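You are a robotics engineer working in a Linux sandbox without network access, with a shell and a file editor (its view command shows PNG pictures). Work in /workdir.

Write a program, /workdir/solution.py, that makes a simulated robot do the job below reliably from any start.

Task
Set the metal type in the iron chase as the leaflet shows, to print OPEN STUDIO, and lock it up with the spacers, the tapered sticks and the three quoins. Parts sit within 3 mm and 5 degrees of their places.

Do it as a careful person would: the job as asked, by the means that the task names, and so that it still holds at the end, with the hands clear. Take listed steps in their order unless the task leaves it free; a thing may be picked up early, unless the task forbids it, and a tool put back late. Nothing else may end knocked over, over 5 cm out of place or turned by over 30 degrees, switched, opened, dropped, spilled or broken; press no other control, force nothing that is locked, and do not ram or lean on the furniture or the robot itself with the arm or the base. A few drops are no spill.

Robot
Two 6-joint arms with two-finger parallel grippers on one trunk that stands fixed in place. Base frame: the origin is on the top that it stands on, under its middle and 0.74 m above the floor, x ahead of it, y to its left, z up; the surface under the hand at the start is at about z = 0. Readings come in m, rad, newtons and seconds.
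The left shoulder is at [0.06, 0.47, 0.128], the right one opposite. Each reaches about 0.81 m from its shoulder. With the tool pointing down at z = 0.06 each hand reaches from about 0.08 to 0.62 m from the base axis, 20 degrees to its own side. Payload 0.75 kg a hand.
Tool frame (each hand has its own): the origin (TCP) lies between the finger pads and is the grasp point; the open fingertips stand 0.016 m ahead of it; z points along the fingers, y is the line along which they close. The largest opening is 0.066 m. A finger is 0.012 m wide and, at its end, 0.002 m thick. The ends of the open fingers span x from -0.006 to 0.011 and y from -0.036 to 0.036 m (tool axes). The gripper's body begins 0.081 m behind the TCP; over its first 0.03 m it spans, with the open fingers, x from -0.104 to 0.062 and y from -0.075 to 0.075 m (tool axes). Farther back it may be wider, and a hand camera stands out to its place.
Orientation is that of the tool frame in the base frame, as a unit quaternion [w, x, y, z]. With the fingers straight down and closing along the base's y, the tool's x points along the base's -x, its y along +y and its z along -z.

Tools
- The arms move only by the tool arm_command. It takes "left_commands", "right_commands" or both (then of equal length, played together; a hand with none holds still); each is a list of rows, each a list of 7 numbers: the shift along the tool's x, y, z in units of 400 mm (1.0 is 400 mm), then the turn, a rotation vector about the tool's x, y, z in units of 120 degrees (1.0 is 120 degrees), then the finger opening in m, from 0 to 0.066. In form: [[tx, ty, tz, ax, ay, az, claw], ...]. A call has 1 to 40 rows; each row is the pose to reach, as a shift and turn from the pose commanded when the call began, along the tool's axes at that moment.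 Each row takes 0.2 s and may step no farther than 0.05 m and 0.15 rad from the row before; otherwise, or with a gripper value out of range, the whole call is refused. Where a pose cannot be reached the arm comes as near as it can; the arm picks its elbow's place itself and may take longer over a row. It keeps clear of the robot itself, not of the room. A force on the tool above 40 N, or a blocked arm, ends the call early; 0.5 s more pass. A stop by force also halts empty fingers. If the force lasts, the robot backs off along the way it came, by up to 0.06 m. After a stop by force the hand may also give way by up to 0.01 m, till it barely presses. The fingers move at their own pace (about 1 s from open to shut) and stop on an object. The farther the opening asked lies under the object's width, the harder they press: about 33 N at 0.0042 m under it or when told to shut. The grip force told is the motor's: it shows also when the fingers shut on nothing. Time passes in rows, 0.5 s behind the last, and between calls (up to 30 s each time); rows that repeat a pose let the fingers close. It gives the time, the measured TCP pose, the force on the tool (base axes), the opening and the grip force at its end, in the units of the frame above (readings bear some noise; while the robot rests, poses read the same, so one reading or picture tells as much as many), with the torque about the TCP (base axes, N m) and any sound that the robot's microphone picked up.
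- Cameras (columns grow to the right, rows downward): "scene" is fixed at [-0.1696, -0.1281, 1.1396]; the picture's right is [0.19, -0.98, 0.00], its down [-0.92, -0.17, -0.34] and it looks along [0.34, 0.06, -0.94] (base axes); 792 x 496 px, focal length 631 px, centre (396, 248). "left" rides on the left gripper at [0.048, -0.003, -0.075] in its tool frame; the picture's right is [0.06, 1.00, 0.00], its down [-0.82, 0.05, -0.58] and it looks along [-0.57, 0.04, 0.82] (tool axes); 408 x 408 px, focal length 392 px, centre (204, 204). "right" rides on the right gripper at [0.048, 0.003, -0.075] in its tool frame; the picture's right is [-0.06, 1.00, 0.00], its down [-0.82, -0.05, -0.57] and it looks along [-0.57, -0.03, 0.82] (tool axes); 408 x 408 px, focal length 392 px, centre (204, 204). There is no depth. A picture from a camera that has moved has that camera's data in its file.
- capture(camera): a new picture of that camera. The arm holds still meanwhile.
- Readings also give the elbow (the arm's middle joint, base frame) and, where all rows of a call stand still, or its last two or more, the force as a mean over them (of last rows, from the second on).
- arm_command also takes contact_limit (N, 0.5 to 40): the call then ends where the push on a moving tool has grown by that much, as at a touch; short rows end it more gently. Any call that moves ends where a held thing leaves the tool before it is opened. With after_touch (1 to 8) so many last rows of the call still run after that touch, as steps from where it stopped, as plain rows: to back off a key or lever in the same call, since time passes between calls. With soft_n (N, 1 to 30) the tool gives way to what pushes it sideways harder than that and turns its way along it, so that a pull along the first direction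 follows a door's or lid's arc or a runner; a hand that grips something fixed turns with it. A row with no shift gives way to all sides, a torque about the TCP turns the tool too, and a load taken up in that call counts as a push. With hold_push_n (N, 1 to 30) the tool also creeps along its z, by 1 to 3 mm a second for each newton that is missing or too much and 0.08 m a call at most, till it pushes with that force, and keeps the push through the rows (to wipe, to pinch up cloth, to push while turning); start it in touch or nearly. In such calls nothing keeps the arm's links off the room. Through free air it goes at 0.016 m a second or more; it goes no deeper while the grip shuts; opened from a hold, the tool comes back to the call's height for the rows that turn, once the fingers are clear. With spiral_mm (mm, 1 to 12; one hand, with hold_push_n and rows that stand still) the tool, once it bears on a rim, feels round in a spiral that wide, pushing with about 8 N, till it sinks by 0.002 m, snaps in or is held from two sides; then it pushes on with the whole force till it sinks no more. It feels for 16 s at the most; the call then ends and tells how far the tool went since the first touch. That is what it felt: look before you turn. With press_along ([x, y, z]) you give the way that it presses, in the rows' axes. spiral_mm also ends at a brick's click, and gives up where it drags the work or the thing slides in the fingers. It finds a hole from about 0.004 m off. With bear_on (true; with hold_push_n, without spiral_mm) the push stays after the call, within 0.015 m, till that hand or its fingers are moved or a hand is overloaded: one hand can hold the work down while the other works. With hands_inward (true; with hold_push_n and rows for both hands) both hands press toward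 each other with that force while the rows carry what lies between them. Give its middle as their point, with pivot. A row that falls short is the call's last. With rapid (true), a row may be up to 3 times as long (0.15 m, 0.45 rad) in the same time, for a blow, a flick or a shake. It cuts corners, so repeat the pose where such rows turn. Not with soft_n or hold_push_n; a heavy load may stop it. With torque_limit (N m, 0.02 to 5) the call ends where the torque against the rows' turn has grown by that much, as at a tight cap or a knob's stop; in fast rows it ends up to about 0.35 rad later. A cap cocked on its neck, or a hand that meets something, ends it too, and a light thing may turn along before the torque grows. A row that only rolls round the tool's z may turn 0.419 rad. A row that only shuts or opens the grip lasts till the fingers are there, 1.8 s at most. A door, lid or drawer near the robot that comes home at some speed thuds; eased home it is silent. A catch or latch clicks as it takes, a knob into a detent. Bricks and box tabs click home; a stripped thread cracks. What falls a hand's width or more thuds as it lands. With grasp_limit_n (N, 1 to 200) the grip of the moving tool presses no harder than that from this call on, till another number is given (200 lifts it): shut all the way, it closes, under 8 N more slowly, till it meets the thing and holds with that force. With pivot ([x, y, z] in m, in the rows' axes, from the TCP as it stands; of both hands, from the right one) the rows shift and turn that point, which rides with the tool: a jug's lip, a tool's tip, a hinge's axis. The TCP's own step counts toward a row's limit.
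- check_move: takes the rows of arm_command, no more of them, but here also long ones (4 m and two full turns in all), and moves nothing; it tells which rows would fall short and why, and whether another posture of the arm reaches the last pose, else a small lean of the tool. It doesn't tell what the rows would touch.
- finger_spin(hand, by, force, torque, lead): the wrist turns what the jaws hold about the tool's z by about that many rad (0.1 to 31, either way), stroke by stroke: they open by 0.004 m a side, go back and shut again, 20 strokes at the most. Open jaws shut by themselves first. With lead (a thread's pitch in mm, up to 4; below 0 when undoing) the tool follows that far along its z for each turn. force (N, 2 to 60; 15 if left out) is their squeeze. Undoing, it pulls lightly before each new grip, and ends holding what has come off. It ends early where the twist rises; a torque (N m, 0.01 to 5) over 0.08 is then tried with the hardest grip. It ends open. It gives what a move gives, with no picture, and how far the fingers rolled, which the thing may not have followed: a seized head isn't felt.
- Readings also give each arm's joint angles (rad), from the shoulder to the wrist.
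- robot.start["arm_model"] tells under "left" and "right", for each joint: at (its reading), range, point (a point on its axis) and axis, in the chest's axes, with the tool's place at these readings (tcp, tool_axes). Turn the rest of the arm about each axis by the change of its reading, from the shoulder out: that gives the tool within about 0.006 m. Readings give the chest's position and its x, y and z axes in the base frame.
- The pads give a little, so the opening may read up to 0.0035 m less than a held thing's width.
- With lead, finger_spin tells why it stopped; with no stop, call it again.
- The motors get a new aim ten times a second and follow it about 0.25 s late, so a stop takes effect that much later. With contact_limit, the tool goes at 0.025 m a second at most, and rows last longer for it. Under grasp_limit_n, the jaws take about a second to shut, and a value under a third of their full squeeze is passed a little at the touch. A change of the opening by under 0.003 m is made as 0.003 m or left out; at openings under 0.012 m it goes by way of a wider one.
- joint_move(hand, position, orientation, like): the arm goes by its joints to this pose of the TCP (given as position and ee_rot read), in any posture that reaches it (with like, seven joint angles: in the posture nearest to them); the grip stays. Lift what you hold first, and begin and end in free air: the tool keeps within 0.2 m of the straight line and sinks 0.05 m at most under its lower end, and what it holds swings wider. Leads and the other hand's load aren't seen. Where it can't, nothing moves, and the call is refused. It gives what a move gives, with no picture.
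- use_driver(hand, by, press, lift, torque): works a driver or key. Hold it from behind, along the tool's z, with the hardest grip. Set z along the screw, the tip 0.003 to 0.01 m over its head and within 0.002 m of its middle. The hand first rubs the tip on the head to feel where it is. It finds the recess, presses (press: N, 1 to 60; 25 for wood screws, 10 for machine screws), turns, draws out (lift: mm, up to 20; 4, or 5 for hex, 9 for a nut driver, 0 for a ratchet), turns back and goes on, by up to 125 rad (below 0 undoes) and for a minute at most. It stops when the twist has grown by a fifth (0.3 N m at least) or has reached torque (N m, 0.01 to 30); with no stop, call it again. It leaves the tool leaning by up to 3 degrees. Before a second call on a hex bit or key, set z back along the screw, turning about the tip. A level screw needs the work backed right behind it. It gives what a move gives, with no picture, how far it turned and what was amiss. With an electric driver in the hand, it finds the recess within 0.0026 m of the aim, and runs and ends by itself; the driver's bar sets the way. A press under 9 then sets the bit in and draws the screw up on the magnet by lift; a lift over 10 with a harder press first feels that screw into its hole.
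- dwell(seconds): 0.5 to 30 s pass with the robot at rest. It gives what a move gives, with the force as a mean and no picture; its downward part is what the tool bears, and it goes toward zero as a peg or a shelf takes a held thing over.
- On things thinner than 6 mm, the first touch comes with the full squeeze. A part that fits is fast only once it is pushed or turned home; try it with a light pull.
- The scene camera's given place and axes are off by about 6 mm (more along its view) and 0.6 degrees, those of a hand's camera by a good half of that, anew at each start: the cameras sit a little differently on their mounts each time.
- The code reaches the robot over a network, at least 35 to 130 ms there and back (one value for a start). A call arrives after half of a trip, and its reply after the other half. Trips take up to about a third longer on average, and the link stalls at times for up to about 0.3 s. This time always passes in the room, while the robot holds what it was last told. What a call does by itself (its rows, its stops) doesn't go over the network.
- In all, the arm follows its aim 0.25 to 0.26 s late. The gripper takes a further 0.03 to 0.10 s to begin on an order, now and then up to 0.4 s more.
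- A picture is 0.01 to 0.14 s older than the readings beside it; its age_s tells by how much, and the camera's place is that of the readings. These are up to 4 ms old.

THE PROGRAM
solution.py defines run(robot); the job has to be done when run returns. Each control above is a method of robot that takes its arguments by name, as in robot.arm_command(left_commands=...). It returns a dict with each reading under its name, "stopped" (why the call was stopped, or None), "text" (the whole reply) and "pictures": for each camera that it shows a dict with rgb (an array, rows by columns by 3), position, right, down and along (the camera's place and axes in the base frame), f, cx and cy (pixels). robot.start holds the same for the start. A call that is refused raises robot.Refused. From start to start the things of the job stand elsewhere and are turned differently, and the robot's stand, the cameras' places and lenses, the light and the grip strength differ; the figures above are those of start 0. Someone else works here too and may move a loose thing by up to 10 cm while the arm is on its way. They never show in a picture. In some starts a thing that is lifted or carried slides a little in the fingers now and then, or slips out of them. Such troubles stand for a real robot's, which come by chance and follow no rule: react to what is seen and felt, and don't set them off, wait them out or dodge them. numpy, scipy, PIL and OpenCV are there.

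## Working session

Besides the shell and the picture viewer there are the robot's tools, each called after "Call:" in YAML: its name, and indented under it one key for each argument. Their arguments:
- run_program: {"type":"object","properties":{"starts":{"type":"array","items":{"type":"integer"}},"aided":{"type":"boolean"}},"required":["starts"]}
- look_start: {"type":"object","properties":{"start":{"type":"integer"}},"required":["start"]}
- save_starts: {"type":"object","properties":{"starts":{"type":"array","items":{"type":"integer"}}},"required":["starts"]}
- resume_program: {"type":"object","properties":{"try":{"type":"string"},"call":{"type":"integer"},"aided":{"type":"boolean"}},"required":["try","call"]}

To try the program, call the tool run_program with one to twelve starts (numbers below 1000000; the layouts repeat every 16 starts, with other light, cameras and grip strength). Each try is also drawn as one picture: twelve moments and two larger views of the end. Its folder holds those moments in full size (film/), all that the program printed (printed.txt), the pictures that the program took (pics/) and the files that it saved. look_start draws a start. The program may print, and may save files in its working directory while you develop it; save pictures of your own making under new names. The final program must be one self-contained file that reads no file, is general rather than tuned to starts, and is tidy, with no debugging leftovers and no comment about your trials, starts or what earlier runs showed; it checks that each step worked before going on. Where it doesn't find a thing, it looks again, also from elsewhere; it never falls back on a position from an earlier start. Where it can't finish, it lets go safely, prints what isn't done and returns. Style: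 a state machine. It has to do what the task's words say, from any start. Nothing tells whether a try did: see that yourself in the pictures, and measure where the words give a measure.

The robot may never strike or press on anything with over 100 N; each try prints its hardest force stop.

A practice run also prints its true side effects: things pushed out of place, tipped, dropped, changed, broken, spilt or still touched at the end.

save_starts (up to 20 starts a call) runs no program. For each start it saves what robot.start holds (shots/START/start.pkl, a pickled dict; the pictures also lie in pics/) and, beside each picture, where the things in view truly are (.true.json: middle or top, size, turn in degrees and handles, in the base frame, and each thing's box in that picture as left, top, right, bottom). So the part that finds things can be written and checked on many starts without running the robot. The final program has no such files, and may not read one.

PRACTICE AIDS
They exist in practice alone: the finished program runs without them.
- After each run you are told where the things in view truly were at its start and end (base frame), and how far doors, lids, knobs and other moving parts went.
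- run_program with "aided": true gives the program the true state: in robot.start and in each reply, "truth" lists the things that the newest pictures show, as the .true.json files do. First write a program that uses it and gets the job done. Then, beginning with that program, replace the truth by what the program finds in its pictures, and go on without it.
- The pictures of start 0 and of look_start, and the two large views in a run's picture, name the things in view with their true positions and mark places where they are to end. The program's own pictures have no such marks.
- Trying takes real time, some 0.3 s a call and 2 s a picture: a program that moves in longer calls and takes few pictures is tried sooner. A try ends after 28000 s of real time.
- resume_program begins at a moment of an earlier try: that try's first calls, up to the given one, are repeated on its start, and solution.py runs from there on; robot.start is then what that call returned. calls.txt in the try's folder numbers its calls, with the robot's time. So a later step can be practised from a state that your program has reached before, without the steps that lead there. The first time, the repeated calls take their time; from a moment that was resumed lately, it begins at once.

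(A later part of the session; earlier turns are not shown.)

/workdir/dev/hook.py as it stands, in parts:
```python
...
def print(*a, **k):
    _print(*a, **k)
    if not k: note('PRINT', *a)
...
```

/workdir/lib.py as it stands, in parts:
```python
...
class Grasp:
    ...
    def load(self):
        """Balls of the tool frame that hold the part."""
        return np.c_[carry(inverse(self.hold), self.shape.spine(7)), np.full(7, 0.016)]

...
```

```bash
cd /workdir; cat src/50_shapes.py src/52_parts.py src/56_fit.py
```

```text
# ---------------------------------------------------------------------------------------------
# Shapes. A solid is six planes (outward normal and offset), so that solids stack into one array
# ---------------------------------------------------------------------------------------------

def outward(outline):
    """The unit normals of an outline's sides, to the right of the way round it."""
    sides = np.roll(outline, -1, 0) - outline
    return np.c_[sides[:, 1], -sides[:, 0]] / norm(sides)[:, None]


def prism(outline, bottom, top):
    normals = outward(outline)
    return np.r_[np.c_[normals, np.zeros(4), -(normals * outline).sum(1)], [[0, 0, 1, -top], [0, 0, -1, bottom]]]


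def rectangle(x, y, length, width):
    return np.array([(x, y), (x + length, y), (x + length, y + width), (x, y + width)], float)


NO_SOLIDS = np.zeros((0, 6, 4))


def plane_gaps(points, solids):
    return np.tensordot(points, solids[..., :3], (-1, -1)) + solids[..., 3]


def gap_to(points, solids):
    """About how far each point lies outside the nearest solid; below zero inside one."""
    return plane_gaps(points, solids).max(-1).min(-1, initial=1.0)


def hidden(points, eye, solids):
    """Which points a solid hides from the eye."""
    near, far = plane_gaps(points, solids) + 0.2 * MM, plane_gaps(eye, solids) + 0.2 * MM
    crossing = near / np.where(near == far, -1e-9, near - far)
    entry = np.where(far < near, crossing, 0).max(-1)
    leaving = np.where(far >= near, crossing, 1).min(-1)
    return (entry < leaving).any(-1)


def cut_up(outline, longest):
    """An outline's sides in pieces (n x 2 x 2), and each piece's outward normal."""
    pieces, normals = [], []
    for start, end, normal in zip(outline, np.roll(outline, -1, 0), outward(outline)):
        stops = np.linspace(start, end, int(norm(end - start) / longest) + 2)
        pieces += zip(stops, stops[1:])
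        normals += [normal] * (len(stops) - 1)
    return np.array(pieces), np.array(normals)


def at_height(points, height):
    return np.concatenate([points, np.zeros_like(points[..., :1]) + height], -1)


@dataclass
class Wire:
    """What pictures can show of a thing: its edges in pieces, and the solids that hide them.

    A piece of a raised mark has a light side. It shows at the mark's foot where that side faces
    the eye, and else at the mark's top.
    """
    solids: np.ndarray
    feet: np.ndarray
    tops: np.ndarray
    light_sides: np.ndarray
    weights: np.ndarray

    @property
    def on_mark(self):
        return self.light_sides.any(1)

    def pieces(self, eye):
        facing = ((eye - self.feet[:, 0]) * self.light_sides).sum(-1) > 0
        return np.where(facing[:, None, None], self.feet, self.tops)

    def moved(self, pose):
        return Wire(self.solids @ inverse(pose), carry(pose, self.feet), carry(pose, self.tops),
                    self.light_sides @ pose[:3, :3].T, self.weights)


def joined(wires):
    return Wire(*map(np.concatenate, zip(*[vars(wire).values() for wire in wires])))


def box_wire(outline, bottom, top):
    """The edges of a box. A short side weighs nearly as much as a long one."""
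    flat, normals = cut_up(outline, 5 * MM + norm(outline).max() / 10)
    weights = (3 / (normals @ normals.T > 0.99).sum(1)) ** 0.7
    uprights = np.stack([at_height(outline, bottom + MM), at_height(outline, top - MM)], 1)
    pieces = np.concatenate([at_height(flat, bottom), at_height(flat, top), uprights])
    return Wire(NO_SOLIDS, pieces, pieces, np.zeros((len(pieces), 3)), np.r_[0.7 * weights, 1.3 * weights, np.ones(4)])


def mark_wire(outline, foot, top):
    flat, normals = cut_up(outline, 8 * MM)
    return Wire(NO_SOLIDS, at_height(flat, foot), at_height(flat, top), at_height(normals, 0), np.ones(len(flat)))


def centroid(outline):
    following = np.roll(outline, -1, 0)
    areas = outline[:, 0] * following[:, 1] - outline[:, 1] * following[:, 0]
    return areas @ (outline + following) / (3 * areas.sum())


class Shape:
    """A box with a four-sided outline, perhaps hollow, perhaps with a mark on its top."""

    TOP, BOTTOM = 4, 5
    OPPOSITE_FACES = [(0, 2), (1, 3), (4, 5)]
    # The corners of each face. Corners 0 to 3 are the lower ones.
    FACES = np.array([(0, 1, 5, 4), (1, 2, 6, 5), (2, 3, 7, 6), (3, 0, 4, 7), (4, 5, 6, 7), (0, 1, 2, 3)])

    def __init__(self, outline, height, marks=(), relief=0.0, hollow=None, floor=0.0):
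        self.outline, self.height, self.marks, self.relief = outline, height, marks, relief
        self.radius = norm(outline).max()
        self.box = prism(outline, 0, height)
        self.corners = np.r_[at_height(outline, 0), at_height(outline, height)]
        self.middle = np.r_[centroid(outline), height / 2]
        self.size = np.ptp(self.corners, axis=0)
        self.rims, solids = [outline], [self.box]
        wires = [box_wire(outline, 0, height)] + [mark_wire(mark, height, height + relief) for mark in marks]
        if hollow is not None:
            self.rims.append(hollow)
            wires.append(box_wire(hollow, floor, height))
            solids = [prism(outline, 0, floor)] + [
                prism(np.array([outline[k - 1], outline[k], hollow[k], hollow[k - 1]]), 0, height) for k in range(4)]
        self.wire = replace(joined(wires), solids=np.array(solids))
        self.rests = np.array([self.rest(face) for face in range(6)])

    def rest(self, face):
        """The shape's pose as it lies on this face at the origin."""
        if face == self.BOTTOM:
            return np.eye(4)
        if face == self.TOP:
            return shift(z=self.height + self.relief) @ DOWN
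        tipped = turn(1, np.pi / 2) @ turn(2, -np.arctan2(*self.box[face, 1::-1]))
        return shift(*-carry(tipped, self.corners[self.FACES[face]]).mean(0)) @ tipped

    def facing(self, pose, way):
        """The face that looks most nearly this way."""
        return int(np.argmax(self.box[:, :3] @ (way @ pose[:3, :3])))

    def ground(self, pose):
        """The frame under the face on which the shape lies."""
        return pose @ inverse(self.rests[self.facing(pose, -UP)])

    def face_points(self, face):
        """Points spread over a face, off its middle."""
        corners = self.corners[self.FACES[face]]
        a, b, c, d = np.roll(corners, int(norm(corners[1] - corners[0]) < norm(corners[2] - corners[1])), 0)
        along, across = grid([0.15, 0.38, 0.62, 0.85], [0.2, 0.8]).T[..., None]
        return (1 - across) * (a + (b - a) * along) + across * (d + (c - d) * along)

    def rim(self, spacing, height):
        """Points round the outline at this height."""
        return at_height(cut_up(self.outline, spacing)[0][:, 0], height)

    def spine(self, count):
        """Points along the middle of the shape, from end to end."""
        half = np.diag(self.size / 2)[np.argmax(self.size)]
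        return self.corners.mean(0) + np.linspace(-half, half, count)


# ---------------------------------------------------------------------------------------------
# The job as the leaflet shows it. Outlines are in millimetres from the chase's inner corner at
# the white mark: x runs down the page and y to the right
# ---------------------------------------------------------------------------------------------

BED, WALL, FLOOR, RIM = np.array([153, 209]), 14, 8 * MM, 24 * MM
# Colours of top faces: blueness and greenness against the table's.
GREY, BROWN, YELLOW = (0.58, 0.18), (-0.03, -0.29), (-0.53, -0.04)
GREEN, BLUE, RED = (0.68, 0.77), (1.43, 0.5), (-0.36, -0.69)


def loop(*numbers):
    return np.reshape(numbers, (-1, 2)).astype(float)


def mirrored(axis, *numbers):
    half = loop(*numbers)
    return np.r_[half, half[::-1] * np.where(np.arange(2) == axis, -1, 1)]


def half_turned(*numbers):
    return np.r_[loop(*numbers), -loop(*numbers)]


# Glyphs about their blocks' middles. Each loop has the glyph on its left.
STAR_ANGLES = np.arange(16) * np.pi / 8
GLYPHS = {
    'star': [np.c_[np.cos(STAR_ANGLES), np.sin(STAR_ANGLES)] * np.tile([9.5, 4.5], 8)[:, None]],
    'N': [half_turned(-18.5, -13.5, 18.5, -13.5, 18.5, -5.5, 0.8, 5.5, 18.5, 5.5)],
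    'E': [mirrored(0, 4.3, -8, 4.3, 2.5, 9.5, 2.5, 9.5, -10, 18.5, -10, 18.5, 10)],
    'P': [loop(-18.5, 10.8, -18.5, -2.5, -17.8, -5.2, -15.2, -8.5, -11.2, -10.4, -5, -11, 1.1, -9.9, 4.7, -7.6,
               6.6, -3.5, 6.6, 2.5, 18.5, 2.5, 18.5, 10.8), loop(-9.5, 2.5, -2.1, 2.5, -2.4, -1, -5.8, -2.5, -9.2, -1)],
    'O': [mirrored(0, 3, -12.9, 8.5, -12, 13.7, -9.7, 17.3, -5.5, 18.5, 0, 17.3, 5.5, 13.7, 9.7, 8.5, 12, 3, 12.9),
          mirrored(0, 2.3, 4.9, 6.6, 4.1, 9.4, 1.8, 9.4, -1.8, 6.6, -4.1, 2.3, -4.9)],
    'I': [rectangle(-18.5, -6, 37, 12)],
    'D': [mirrored(0, 0.5, -12, 10.3, -10.4, 16.4, -6.2, 18.5, 1.3, 18.5, 12),
          mirrored(0, 9.5, 4, 9.4, 0.4, 7.5, -2.5, 2, -3.7)],
    'U': [mirrored(1, 9.5, -1.3, 8, -3.1, 4.8, -4.3, -18.5, -4.4, -18.5, -12.5, 6, -12.4, 12.6, -10.6, 16.5, -7.2,
                   18.3, -2.7)],
    'T': [mirrored(1, -18.5, -11.6, -9, -11.6, -9, -4, 18.5, -4)],
    'S': [loop(-18.5, -0.7, -17.4, -5.1, -14.7, -8.3, -11.2, -9.8, -7, -10.2, -6.9, -3.2, -9, -2.7, -10.4, -1.3,
               -10, 1.9, -7.7, 2.6, -6.3, 1.5, -3.7, -5.4, -1.8, -8.4, 1.3, -10.2, 6.1, -10.9, 11.6, -10.1, 15.4, -8.2,
               17.6, -5.2, 18.5, 0.4, 17.4, 5.5, 15.9, 7.9, 13.3, 9.8, 9.7, 10.7, 5.9, 10.8, 5.9, 3.6, 9, 2.9,
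               10.1, 1.3, 9.8, -2, 7.2, -2.8, 5.7, -1.4, 2.7, 6.3, 0.7, 8.5, -2.7, 10.2, -8.6, 10.5, -13.2, 9.5,
               -16.2, 7.2, -18, 3.6)],
}
BLOCK_WIDTHS = {'star': 22, 'N': 30, 'E': 23, 'P': 24, 'O': 29, 'I': 15, 'D': 27, 'U': 28, 'T': 26, 'S': 25}


@dataclass(eq=False)
class Part:
    """A thing of the job. Its place is given in the chase's frame, its pose in the base frame.

    A reversible part may go in turned by half a turn. A quoin's wedge is the way out of its slot.
    The pose of a lost part tells only where to begin looking. Mishaps are the arms and grasps
    with which something went wrong.
    """
    name: str
    shape: Shape
    colour: tuple
    place: np.ndarray = None
    reversible: bool = False
    wedge: tuple = None
    pose: np.ndarray = field(default_factory=lambda: shift(0.3))
    lost: bool = True
    dropped: bool = False
    mishaps: list = field(default_factory=list)

    @property
    def solids(self):
        return self.shape.wire.solids @ inverse(self.pose)

    @property
    def top(self):
        return carry(self.pose, self.shape.corners)[:, 2].max() + self.shape.relief

    @property
    def upright(self):
        return self.shape.facing(self.pose, UP) == Shape.TOP

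    @property
    def plain(self):
        """Whether it is a plain bar, the same either way up."""
        return self.reversible and not self.shape.marks

    def lay(self, pose):
        """Notes where the part has been found."""
        upside_down = self.shape.facing(pose, UP) == Shape.BOTTOM
        self.pose, self.lost = pose @ self.shape.rests[Shape.TOP] if upside_down and self.plain else pose, False


def make_chase():
    inner = rectangle(*-BED / 2, *BED) * MM
    outer = rectangle(*-BED / 2 - WALL, *BED + 2 * WALL) * MM
    white = outer[0] + loop(2.6, 2.6, 2.6, 40, 11, 40, 11, 11, 40, 11, 40, 2.6) * MM
    return Part('chase', Shape(outer, RIM, [white], hollow=inner, floor=FLOOR), GREY)


def make_part(name, outline, height, colour, reversible=False, glyph=(), wedge=None):
    middle = outline.mean(0)
    shape = Shape((outline - middle) * MM, height * MM, [points * MM for points in glyph], 3 * MM if glyph else 0.0)
    return Part(name, shape, colour, shift(*(middle - BED / 2) * MM, FLOOR), reversible, wedge)


def make_row(top, signs):
    lefts = 17 + np.cumsum([0] + [BLOCK_WIDTHS[sign] for sign in signs])
    return [make_part(f'{sign} block', rectangle(top, left, 42, BLOCK_WIDTHS[sign]), 20, GREY,
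                      sign in ('star', 'N', 'O', 'I'), GLYPHS[sign]) for sign, left in zip(signs, lefts)]


def make_parts():
    """The parts in the order in which they go in."""
    return [
        make_part('short spacer', rectangle(0, 0, 108, 17), 16, BROWN, True),
        make_part('long spacer', rectangle(0, 17, 17, 149), 16, BROWN, True),
        *make_row(17, ['star', 'N', 'E', 'P', 'O', 'star']),
        make_part('thin strip', rectangle(59, 17, 8, 149), 16, YELLOW, True),
        *make_row(67, 'OIDUTS'),
        make_part('short stick', loop(0, 167, 108, 167, 108, 178.2, 0, 191.7), 16, GREY),
        make_part('long stick', loop(109, 0, 139, 0, 118.25, 166, 109, 166), 16, GREY),
        make_part('green quoin', loop(40, 187.9, 76, 183.4, 76, 209, 40, 209), 20, GREEN, wedge=(1, -1 / 16)),
        make_part('red quoin', loop(136.5, 24.5, 153, 24.5, 153, 60.5, 132, 60.5), 20, RED, wedge=(-1 / 16, 1)),
        make_part('blue quoin', loop(126.5, 104.5, 153, 104.5, 153, 140.5, 122, 140.5), 20, BLUE, wedge=(-1 / 16, 1))]


# ---------------------------------------------------------------------------------------------
# Fitting a wire to the edges in pictures
# ---------------------------------------------------------------------------------------------

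class Trace:
    """How strong an edge the pictures show at and beside each visible piece of a wire."""

    STEPS = np.arange(-30, 31)
    ALONG = np.array([0.15, 0.38, 0.62, 0.85])[:, None, None]

    def __init__(self, wire, pose, views, solids, reach):
        solids = np.concatenate([solids, wire.solids @ inverse(pose)])
        columns = zip(*[self.profiles(wire, pose, view, solids, reach) for view in views])
        contrast, self.slopes, self.steps, self.weights, self.on_mark = map(np.concatenate, columns)
        highest = maximum_filter1d(contrast, 7, axis=1)
        self.strength = contrast * highest / (highest ** 2 + 0.07 ** 2)
        self.peaks = np.where(contrast >= maximum_filter1d(contrast, 3, axis=1), self.strength, 0)
        self.offsets = self.steps[:, None] * self.STEPS[2:-2]

    def profiles(self, wire, pose, view, solids, reach):
        pieces = wire.pieces(carry(inverse(pose), view.eye[None])[0])
        ends = view.pixels(carry(pose, pieces))
        length = norm(ends[:, 1] - ends[:, 0])
        seen = (wire.weights > 0) & (length > 1.5) & (sample(view.room, ends).min(1) > 5)
        seen[seen] = ~hidden(carry(pose, pieces[seen].mean(1)), view.eye, solids)
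        pieces, ends, length, on_mark = pieces[seen], ends[seen], length[seen], wire.on_mark[seen]
        along = ends[:, 1] - ends[:, 0]
        across = np.c_[-along[:, 1], along[:, 0]] / length[:, None]
        moved = view.pixels(carry(pose @ screw(np.eye(7, 6) * 1e-6), pieces.mean(1)))
        slopes = ((moved[:6] - moved[6]) * across).sum(-1).T / 1e-6
        steps = np.maximum(0.5, np.abs(slopes) @ reach / 28)
        pixels = (ends[:, None, None, 0] + along[:, None, None] * self.ALONG
                  + (across * steps[:, None])[:, None, None] * self.STEPS[:, None])
        colours = sample(view.smooth, pixels).mean(1)
        change = (colours[:, 4:] - colours[:, :-4]) / (colours.mean((1, 2))[:, None, None] + 10)
        contrast = np.where(on_mark[:, None], np.maximum(change[..., 1] * 0.6, 0), norm(change) / np.sqrt(3))
        contrast *= sample(view.room, pixels[:, 1, 2:-2]) > 3 + 2 * steps[:, None]
        return contrast, slopes, steps, wire.weights[seen] * np.minimum(length / 8, 1), on_mark

    def at(self, twists):
        """Each piece's edge strength with the wire moved by each of these twists."""
        columns = np.rint(twists @ self.slopes.T / self.steps).astype(int) + len(self.STEPS) // 2 - 2
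        return self.strength[np.arange(len(self.steps)), np.clip(columns, 0, len(self.STEPS) - 5)]

    def search(self, reach):
        """The best twist on a grid within reach."""
        twists = grid(*[np.linspace(-limit, limit, 11) if limit else [0.0] for limit in reach])
        pull = ((twists / np.maximum(reach, 1e-9)) ** 2).sum(1)
        return twists[np.argmax((self.at(twists) @ self.weights + 1) * (1 - 0.02 * pull))]

    def solve(self, gone, spread):
        """The twist that lays the pieces on their nearest edges, for a wire that has gone so far already."""
        twist, rows = np.zeros(6), np.arange(len(self.steps))
        for width in (2.5, 1.8, 1.2, 1.0):
            misses = self.offsets - (self.slopes @ twist)[:, None]
            belief = self.peaks / (1 + (misses / width) ** 2) ** 2
            best = belief.argmax(1)
            weighted = self.slopes.T * belief[rows, best] * self.weights
            twist = np.linalg.solve(weighted @ self.slopes + np.diag(spread ** -2),
                                    weighted @ self.offsets[rows, best] - gone / spread ** 2)
        return twist

    def agreement(self, twist):
        """How well each piece lies on an edge, from 0 to 1."""
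        return (self.peaks * (np.abs(self.offsets - (self.slopes @ twist)[:, None]) < 1.3)).max(1, initial=0)


@dataclass
class Fit:
    """A fitted pose, with the agreement and the weight of each piece that shows."""
    pose: np.ndarray
    agreement: np.ndarray
    weights: np.ndarray
    on_mark: np.ndarray

    @property
    def shown(self):
        return self.weights.sum()

    @property
    def score(self):
        """The mean agreement, from 0 to 1. A mark counts for more than the box."""
        weights = self.weights * np.where(self.on_mark, 1.6, 1)
        return float(self.agreement @ weights / (weights.sum() + 1))

    @property
    def evidence(self):
        """How much speaks for the pose, less how much speaks against it."""
        return (self.agreement - 0.4) @ self.weights


def fit_wire(wire, pose, views, solids, reach, spread=None):
    """Refines a pose. It is searched for within reach, and then let go as far as spread allows."""
    spread = np.maximum(reach if spread is None else spread, 1e-7)
    start = pose
    for share in (1, 0.3) if reach.any() else ():
        pose = pose @ screw(Trace(wire, pose, views, solids, reach * share).search(reach * share))
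    for _ in range(2):
        trace = Trace(wire, pose, views, solids, np.zeros(6))
        twist = trace.solve(unscrew(inverse(start) @ pose), spread)
        pose = pose @ screw(twist)
    return Fit(pose, trace.agreement(twist), trace.weights, trace.on_mark)


def fit_flat(shape, pose, views, solids, distance):
    """Refines a pose by sliding and turning it on the level. A bar is looked for farther along its length."""
    ground = flattened(shape.ground(pose))
    lying = inverse(ground) @ pose
    size = np.ptp(carry(lying, shape.corners), axis=0)[:2]
    reach = np.r_[distance * np.where(size > 3 * size[::-1], 2, 1), 0, 0, 0, min(2 * distance / norm(size), 12 * DEG)]
    fit = fit_wire(shape.wire.moved(lying), ground, views, solids, reach)
    return replace(fit, pose=fit.pose @ lying)


def likeness(colours, colour):
    return 1 / (1 + (norm(colours - np.array(colour)) / (0.2 + 0.15 * norm(colour))) ** 4)


def colour_match(part, pose, views, solids):
    """How like the part's colour its uppermost face shows at this pose, from 0 to 1."""
    points = carry(pose, part.shape.face_points(part.shape.facing(pose, UP)))
    likes = [0.0]
    for view in views:
        pixels = view.pixels(points)
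        seen = (sample(view.room, pixels) > 5) & ~hidden(points, view.eye, solids)
        if seen.any():
            likes.append(likeness(chroma(sample(view.log, pixels[seen])) - view.arm.wood, part.colour).mean())
    return max(likes)


def overlap(shape, pose, solids):
    """How deep a shape at this pose would lie in these solids."""
    rim = shape.rim(4 * MM, shape.height / 2)
    return -gap_to(carry(pose, np.r_[rim, (rim + shape.middle) / 2]), solids).min()
```

```bash
cd /workdir; cat src/55_room.py src/60_arm.py dev/hook.py; cat dev/sum.sh build.sh
```

```text
# ---------------------------------------------------------------------------------------------
# Clearance from the big things, and ways between poses
# ---------------------------------------------------------------------------------------------

def lowest(poses, balls):
    """The height of the lowest point of these balls of the tool frame."""
    return (carry(poses, balls[:, :3])[..., 2] - balls[:, 3]).min(-1)


class Room:
    """The things that stand taller than the parts: the post, the arms' feet and the leaflet."""

    LEAFLET_LEAN = 17 * DEG
    NEXT_BENCH = -0.665
    TALLEST_PART = 0.036

    def __init__(self, arms):
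        # Upright cylinders: x, y, radius, top.
        self.cylinders = [(0, 0, 0.05, 0.06), (0, 0, 0.036, 1.0)]
        for arm in arms:
            x, y, _ = arm.kinematics.shoulder
            self.cylinders += [(x, y, 0.106, 0.02), (x, y, 0.072, 0.085), (x, y, 0.058, 0.175), (x - 0.12, y, 0.06, 0.06)]
        # The middle of the leaflet's foot, with x pointing behind it. Till it is found, all the far side is shunned.
        self.leaflet, self.leaflet_found = level(0.475, 0, 0), False

    def set_leaflet(self, pose):
        if pose is not None:
            self.leaflet, self.leaflet_found = pose, True

    @property
    def solids(self):
        """The leaflet, a tent."""
        half = 0.22 if self.leaflet_found else 0.36
        tent = prism(rectangle(0, -half, 0.25, 2 * half), 0, 0.3)
        tent[3] = tent[3] @ turn(1, -self.LEAFLET_LEAN)
        return tent[None] @ inverse(self.leaflet)

    def body_distance(self, points):
        x, y, z = np.moveaxis(points, -1, 0)
        gaps = []
        for cx, cy, radius, top in self.cylinders:
            out, up = np.hypot(x - cx, y - cy) - radius, z - top
            gaps.append(np.minimum(np.maximum(out, up), 0) + np.hypot(np.maximum(out, 0), np.maximum(up, 0)))
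        return np.min(gaps, 0)

    def distance(self, points):
        next_bench = points[..., 1] - self.NEXT_BENCH + np.maximum(0, points[..., 2] - 0.3)
        return np.min([next_bench, gap_to(points, self.solids), self.body_distance(points)], 0)

    def body_clearance(self, poses):
        """The least gap between the hand and the robot's own post and feet."""
        return (self.body_distance(carry(poses, HAND_BALLS[:, :3])) - HAND_BALLS[:, 3]).min(-1)

    def clearance(self, poses, balls=HAND_BALLS):
        """The least gap between the hand (or these balls of the tool frame) and the big things."""
        return (self.distance(carry(poses, balls[:, :3])) - balls[:, 3]).min(-1)

    def strain(self, arm, poses):
        """How awkward each tool pose is for the arm; infinite where it must not work."""
        joints = arm.kinematics.joints(poses)
        slack = np.minimum(joints - JOINT_LOW - (0, 0, 0.15, 0, 0, 0), JOINT_HIGH - joints).min(-1)
        gap = self.clearance(poses)
        past_post = (-arm.side * joints[..., 0] > 85 * DEG) & (norm(poses[..., :3, 3] - arm.kinematics.shoulder) > 0.45)
        usable = arm.kinematics.reaches(poses) & (slack > 0.04) & (gap > 5 * MM) & ~past_post
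        usable &= lowest(poses, BODY_BALLS) > self.TALLEST_PART
        return np.where(usable, 8 * np.maximum(0, 0.25 - slack) + 50 * np.maximum(0, 0.03 - gap), np.inf)

    def way(self, arm, start, goal, load=NO_LOAD):
        """Tool poses, one to a row, from the start to the goal. A load is carried at half the pace."""
        kinematics, balls, pace = arm.kinematics, np.r_[HAND_BALLS, load], 0.55 if len(load) else 1
        first, last = kinematics.polar(start), kinematics.polar(goal)
        ends = self.clearance(np.array([start, goal]), balls)
        floor = min(self.TALLEST_PART, lowest(np.array([start, goal]), balls).min() - 3 * MM)

        def attempt(stops, margin):
            poses = []
            for a, b in zip(stops, stops[1:]):
                change = np.abs(b - a)
                length = np.hypot(change[0] * max(a[1], b[1]), norm(change[1:3]))
                twist = np.hypot(abs(b[0] + b[3] - a[0] - a[3]), norm(change[4:]))
                rows = int(max(length / (0.042 * pace), twist / 0.13)) + 1
                poses.append(kinematics.from_polar(a + np.outer(np.arange(1, rows + 1) / rows, b - a)))
            poses = np.concatenate(poses)
            rows = np.arange(len(poses)) * 0.002 * pace
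            needed = np.minimum(margin, np.minimum(ends[0] + rows, ends[1] + rows[::-1]) - 0.001)
            free = (kinematics.reaches(poses[:-1]).all() and (self.clearance(poses, balls) >= needed).all()
                    and lowest(poses, balls).min() > floor)
            return poses if free else None

        height = max(first[2], last[2])
        bearings = np.r_[np.linspace(first[0], last[0], 3), -arm.side * np.array([15, 40, 60]) * DEG]
        places = grid(bearings, [0.24, 0.3, 0.36, 0.42, 0.48], [height, height + 0.05])
        detours = norm((places - first[:3]) * (0.4, 1, 9)) + norm((places - last[:3]) * (0.4, 1, 9))
        routes = [[first, last]] + [[first, *[np.r_[place, turned] for turned in turns], last]
                                    for place in places[np.argsort(detours)]
                                    for turns in ([(first[3:] + last[3:]) / 2], [first[3:], last[3:]])]
        for margin, stops in itertools.product((0.03, 0.012), routes):
            poses = attempt(stops, margin)
            if poses is not None:
                return poses
        raise Trouble(f'no free way for the {arm.hand} hand')


# ---------------------------------------------------------------------------------------------
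# Moving an arm
# ---------------------------------------------------------------------------------------------

class Arm:
    """Moves one arm to true poses, allowing for its calibration, its sag and its joints' friction."""

    IDLE_FRICTION = np.array([2.4, 1.3, 2.2, 2.8, 2.8, 3.3]) * 1e-3

    def __init__(self, robot, hand):
        self.robot, self.hand = robot, hand
        self.side = 1 if hand == 'left' else -1
        start, shot = robot.start, robot.start['pictures'][hand]
        self.lens = Lens(shot)
        shoulder = np.add(start['arm_model'][hand]['point'][1], (0, 0, start['chest position'][2]))
        self.kinematics = Kinematics(shoulder, inverse(self.read_pose(start)) @ camera_pose(shot))
        self.wood = None
        self.opening = WIDE_OPEN
        self.take(start)
        self.lose_aim()

    def read_pose(self, reply):
        w, x, y, z = reply[f'{self.hand}_ee_rot']
        pose = shift(*reply[f'{self.hand}_position'])
        pose[:3, :3] = Rotation.from_quat([x, y, z, w]).as_matrix()
        return pose

    def take(self, reply):
        self.read = self.read_pose(reply)
        self.joints = self.kinematics.read_joints(self.read)
        self.width = reply[f'{self.hand}_width']
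        self.force = np.array(reply[f'{self.hand}_ft_force'])

    def lose_aim(self):
        """Notes that the commanded pose is known only roughly, as after a stop."""
        self.aim, self.wanted, self.aim_known = self.read, self.joints, False
        self.heading, self.bias = np.zeros((2, 6))

    def fix_aim(self):
        """Makes the commanded pose known exactly, by commanding it outright. Only in free air."""
        x, y, z, w = Rotation.from_matrix(self.aim[:3, :3]).as_quat()
        try:
            self.take(self.robot.joint_move(hand=self.hand, position=self.aim[:3, 3].tolist(),
                                            orientation=[float(part) for part in (w, x, y, z)]))
            self.aim_known = True
        except self.robot.Refused:
            pass

    @property
    def pose(self):
        return self.kinematics.pose(self.joints)

    @property
    def goal(self):
        return self.kinematics.pose(self.wanted)

    @property
    def miss(self):
        """From where the fingertips are to where they should be."""
        return (self.goal @ FINGERTIPS - self.pose @ FINGERTIPS)[:3, 3]

    def aim_for(self, joints):
        """The pose to command so that the joints, moving as they last did, come to rest here."""
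        upper, fore = np.sin(joints[1] + UPPER_ARM_BEND), np.sin(joints[1] + joints[2])
        sag = np.array([0, 0.0142 * upper + 0.0111 * fore, 0.0081 * fore, 0, 0, 0])
        return self.kinematics.read_pose(joints - sag + self.heading * (self.IDLE_FRICTION + 0.65 * np.abs(sag)) + self.bias)

    def follow(self, poses, opening=None, **options):
        """Runs the tool through true poses, one to a row. Gives why it stopped, or None."""
        rows = self.kinematics.joints(np.array(poses))
        if np.isnan(rows).any():
            raise Trouble('a pose is out of reach')
        aims = []
        for joints in rows:
            self.heading = np.clip(self.heading + (joints - self.wanted) / 0.002, -1, 1)
            self.wanted = joints
            aims.append(self.aim_for(joints))
        return self.send(aims, opening, **options)

    def glide(self, goal, step=0.012, **options):
        """Moves along a straight line, and eases in."""
        start = self.goal
        change = unscrew(inverse(start) @ goal)
        rows = int(max(norm(change[:3]) / step, norm(change[3:]) / 0.08)) + 1
        shares = np.r_[np.arange(1, rows) / rows, 1 - 0.25 / rows, 1]
        return self.follow(start @ screw(np.outer(shares, change)), **options)

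    def correct(self):
        """Shifts the aim against what the joints still miss."""
        errors = np.clip(self.wanted - self.joints, -0.015, 0.015)
        self.bias += errors * np.where(errors * self.heading > 0, 0.7, 0.35)
        self.heading = np.where(np.abs(errors) > 0.003, np.sign(errors), self.heading)
        self.send([self.aim_for(self.wanted)])

    def trim(self, sideways=1.0 * MM, upright=3.0 * MM):
        """Corrects the aim till the fingertips are this near to their goal."""
        for _ in range(4):
            if norm(self.miss[:2]) > sideways or abs(self.miss[2]) > upright:
                self.correct()

    def descend(self, goal):
        """Lowers the tool to a goal. False if it meets something on the way."""
        if self.glide(goal, contact_limit=35):
            return False
        # Friction too can hold the tool up, but with less force than a contact shows.
        for _ in range(2):
            if self.miss[2] < -3.5 * MM and self.force[2] < 11:
                self.correct()
        return self.miss[2] > -5.5 * MM

    def rise(self, height=FREE_HEIGHT):
        """Lifts the fingertips to this height: straight up or, at full stretch, a little toward the shoulder."""
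        top = raised(self.goal, height)
        inward = unit(self.kinematics.shoulder[:2] - top[:2, 3])
        goals = shift(*np.outer(inward, [0, 4 * MM, 10 * MM, 20 * MM])) @ top
        stopped = self.glide(goals[np.argmax(self.kinematics.reaches(goals))])
        if stopped:
            raise Trouble(f'the {self.hand} hand was stopped as it rose: {stopped}')

    def holds(self, width):
        """Whether the shut fingers are about this far apart."""
        return abs(self.width + PAD_GIVE - width) < 3.5 * MM

    def grip(self, opening):
        self.send([self.aim], opening)

    def send(self, aims, opening=None, **options):
        """Sends commanded poses in as many calls as it takes. Gives why it stopped, or None."""
        self.opening = self.opening if opening is None else opening
        rows = []
        for last, aim in zip([self.aim] + aims, aims):
            step = unscrew(inverse(last) @ aim)
            parts = int(max(norm(step[:3]) / 0.049, norm(step[3:]) / 0.148)) + 1
            rows += [last @ screw(step * part / parts) for part in range(1, parts + 1)]
        while rows:
            steps = unscrew(inverse(self.aim) @ np.array(rows[:40]))
            far = np.flatnonzero((norm(steps[:, :3]) > 0.39) | (norm(steps[:, 3:]) > 2.05))
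            steps = steps[:far[0]] if len(far) else steps
            reply = self.robot.arm_command(**self.commands(steps, self.opening), **options)
            self.take(reply)
            stopped = reply['stopped'] or next((reply[name] for name in reply if 'out of reach' in name), None)
            if stopped:
                self.lose_aim()
                return stopped
            self.aim, rows = rows[len(steps) - 1], rows[len(steps):]
        return None

    def commands(self, steps, opening):
        rows = np.c_[steps[:, :3] / 0.4, steps[:, 3:] / (120 * DEG), np.full(len(steps), opening)]
        return {f'{self.hand}_commands': rows.round(9).tolist()}

    def may_follow(self, poses, opening):
        """Whether the robot would let the tool run through these true poses."""
        aims = self.kinematics.read_pose(self.kinematics.joints(poses))
        steps = unscrew(inverse(self.aim) @ aims[::-(len(aims) // 40 + 1)][::-1])
        for last, step in zip(steps, steps[1:]):
            long_way = step[3:] * (1 - 2 * np.pi / max(norm(step[3:]), 1e-9))
            if norm(long_way - last[3:]) < norm(step[3:] - last[3:]):
                step[3:] = long_way
        return 'short' not in self.robot.check_move(**self.commands(steps, opening))['text']

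    def look(self):
        return View(self, self.robot.capture(camera=self.hand)['pictures'][self.hand])




# ======== development hook ========
import pickle as _pickle, time as _time
np.set_printoptions(precision=1, suppress=True, linewidth=200)
REC = []
FITS = []
_LOG = open('log.txt', 'w')
class _Rec:
    def __init__(s, robot):
        s._r = robot; s.Refused = robot.Refused; s.start = robot.start; REC.append(('start', {}, robot.start))
    def __getattr__(s, name):
        def call(**kw):
            try: r = getattr(s._r, name)(**kw)
            except s.Refused as e:
                REC.append((name, kw, ('refused', str(e)))); note('REFUSED', name, str(e)); raise
            REC.append((name, kw, r))
            if r.get('stopped'): note('STOPPED', r['stopped'])
            for k in r:
                if name != 'check_move' and not (k.startswith(('left', 'right', 'chest')) and 'reach' not in k or k in ('stopped', 'text', 'clock', 'pictures', 'taken')): note('EXTRA', k, r[k])
            return r
        return call
def note(*items):
    out = []
    for k, a in enumerate(items):
        if isinstance(a, Fit):
            e = unscrew(inverse(items[k + 1]) @ a.pose)
            out.append(f's{a.score:.2f} n{a.shown:.0f} d{e[:3] / MM}{e[3:] / DEG}')
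            FITS.append((len(REC) - 1, items[0] if items[0] != 'held' else JOB.part.name, a, JOB.bench.chase.pose if items[0] == 'chase' else None, items[k + 1]))
        elif isinstance(a, Arm): out.append(f'{a.hand[0]} miss{a.miss / MM} F{a.force} w{a.width / MM:.1f}')
        elif isinstance(a, Trip):
            g = a.grasp; out.append(f'{a.arm.hand} cost{a.cost:.1f} w{g.width / MM:.0f} lean{np.degrees(np.arccos(-g.hold[2, 2])):.0f} ' + ('' if a.stage is None else f'stage{a.stage[:2, 3] / MM}') + ('' if a.meeting is None else f'MEET{a.meeting[:3, 3] / MM} take w{a.take_over.width / MM:.0f} angle{np.degrees(np.arccos(g.hold[:3, 2] @ a.take_over.hold[:3, 2])):.0f} gap{hands_gap(g, a.take_over) / MM:.1f}'))
        elif isinstance(a, Push): out.append(f'{a.arm.hand} cost{a.cost:.1f} lean{np.degrees(np.arccos(-a.start[2, 2])):.0f} face{(a.end - a.start)[:3, 3] @ a.start[:3, :3] / MM} way{(a.end - a.start)[:2, 3] / MM}')
        elif isinstance(a, np.ndarray) and a.shape == (4, 4): pass
        elif isinstance(a, np.ndarray) and a.shape == (4, 2): out.append(f'mean{a.mean(0) / MM} max{a.max(0) / MM}')
        elif isinstance(a, float): out.append(f'{a:.4g}')
        else: out.append(str(a))
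    print(len(REC) - 1, *out, file=_LOG, flush=True)
_print = print
def print(*a, **k):
    _print(*a, **k)
    if not k: note('PRINT', *a)
_Job = Job
SNAPS = {}
class Job(_Job):
    def __init__(s, robot):
        super().__init__(robot); global JOB; JOB = s
    def choose(s):
        b = s.bench
        SNAPS[len(REC) - 1] = dict(poses=[p.pose for p in [b.chase] + b.parts], done=[b.parts.index(p) for p in b.set_parts], lost=[p.lost for p in [b.chase] + b.parts],
                                   dropped=[p.dropped for p in [b.chase] + b.parts], steps=[(b.parts.index(t.part), t.slack) for t in s.steps], spot=s.doubtful_spot)
        return super().choose()
def apply_snap(b, snap):
    for k, (p, pose) in enumerate(zip([b.chase] + b.parts, snap['poses'])):
        p.lost = snap['lost'][k] if 'lost' in snap else pose is None
        p.dropped = snap['dropped'][k] if 'dropped' in snap else pose is None
        if pose is not None: p.pose = pose
    b.set_parts = [b.parts[k] for k in snap['done']]; b.surveyed = True
def restore(robot, path, call):
    """A job as it stood at a call of an earlier try (for resume_program)."""
    d = _pickle.load(open(f'/workdir/runs/{path}/rec.pkl', 'rb'))
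    robot.start = d['rec'][0][2]; REC[:] = d['rec'][:call + 1]; FITS.clear()
    job = Job(robot); b = job.bench; snap = d['snaps'][call]
    last = [r for _, _, r in REC if isinstance(r, dict) and 'left_position' in r][-1]
    for a, e, w in zip(b.arms, d['errors'], d['wood']):
        a.kinematics.adopt(e); a.wood = w; a.take(last); a.lose_aim()
    apply_snap(b, snap); b.room.set_leaflet(d['leaflet']); job.doubtful_spot = snap.get('spot')
    job.steps = [Step(b.parts[k], slack) for k, slack in snap['steps']] if 'steps' in snap else [t for t in job.steps if t.part not in b.set_parts]
    if job.steps: job.step = job.steps[0]
    return job
_run = run
def run(robot):
    t = _time.time()
    try: (globals().get('experiment') or _run)(_Rec(robot))
    finally:
        _pickle.dump(dict(rec=REC, fits=[(n, k, f.pose if c is None else f.pose @ inverse(p) @ c) for n, k, f, c, p in FITS],
                          errors=[a.kinematics.errors for a in JOB.bench.arms], wood=[a.wood for a in JOB.bench.arms],
                          poses=[p.pose for p in [JOB.bench.chase] + JOB.bench.parts], leaflet=JOB.bench.room.leaflet, snaps=SNAPS), open('rec.pkl', 'wb'))
        print('real %.0f s, cpu %.0f s, done %d' % (_time.time() - t, _time.process_time(), len(JOB.bench.set_parts)))
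#!/bin/bash
# short digest of run logs
for r in "$@"; do echo "== $r: pushes $(grep -ac ' push ' $r/log.txt) stages $(grep -ac 'stage\[' $r/log.txt) quoins $(grep -a -A1 'quoin s' $r/log.txt | grep -a offset | sed 's/.*mean//; s/ max.*//' | tr -s ' ' | tail -${Q:-6} | tr -d '\n')"; grep -a "PRINT\|EXTRA\|locate\|MEET\|taken\|REFUSED" $r/log.txt | grep -av "PRINT real\|forme is set" | cut -c1-${W:-150} | uniq -f1 | head -${N:-10}; done
#!/bin/bash
# usage: build.sh [dev files...]
cd /workdir; cat src/*.py > lib.py; cat lib.py "$@" > solution.py; python3 -m py_compile solution.py; wc -l solution.py
```

```bash
cd /workdir; python3 - <<'E'
import pickle, numpy as np
d=pickle.load(open('runs/021_start11/rec.pkl','rb'))
for c,s in sorted(d['snaps'].items()):
    P=s['poses']
    print(c, '%.2e'%(np.linalg.det(P[0][:3,:3])-1), '%.1e'%max(abs(np.linalg.det(p[:3,:3])-1) for p in P[1:]), P[0][:3,3].round(4))
E
```

```text
0 0.00e+00 0.0e+00 [0.3 0.  0. ]
133 -6.66e-16 1.1e-15 [ 0.2066 -0.0456  0.    ]
166 -1.89e-15 1.9e-15 [ 0.2066 -0.0453  0.    ]
207 -1.55e-14 4.3e-14 [ 0.2064 -0.0458  0.    ]
246 -2.53e-13 7.5e-13 [ 0.2065 -0.045   0.    ]
274 -2.02e-12 6.1e-12 [ 0.2066 -0.0465  0.    ]
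302 -1.62e-11 4.9e-11 [ 0.2067 -0.0459  0.    ]
327 -1.29e-10 3.9e-10 [ 0.2065 -0.0459  0.    ]
357 -1.04e-09 3.1e-09 [ 0.2063 -0.0455  0.    ]
388 -8.28e-09 2.5e-08 [ 0.2063 -0.0455  0.    ]
417 -6.62e-08 2.0e-07 [ 0.2066 -0.0457  0.    ]
448 -5.30e-07 1.6e-06 [ 0.2064 -0.046   0.    ]
484 -8.48e-06 2.5e-05 [ 0.2066 -0.0459  0.    ]
537 -2.71e-04 8.1e-04 [ 0.2065 -0.0461  0.    ]
567 -2.17e-03 6.5e-03 [ 0.2063 -0.0455  0.    ]
595 -1.72e-02 5.1e-02 [ 0.2061 -0.0454  0.    ]
617 -1.72e-02 5.1e-02 [ 0.2061 -0.0454  0.    ]
639 -6.71e-02 5.1e-02 [ 2.055e-01 -4.510e-02  1.000e-04]
665 -6.71e-02 6.7e-02 [ 2.055e-01 -4.510e-02  1.000e-04]
672 -6.71e-02 6.7e-02 [ 2.055e-01 -4.510e-02  1.000e-04]
753 -6.71e-02 6.7e-02 [ 2.055e-01 -4.510e-02  1.000e-04]
762 -6.71e-02 6.7e-02 [ 2.055e-01 -4.510e-02  1.000e-04]
841 -6.71e-02 6.7e-02 [ 2.055e-01 -4.510e-02  1.000e-04]
```

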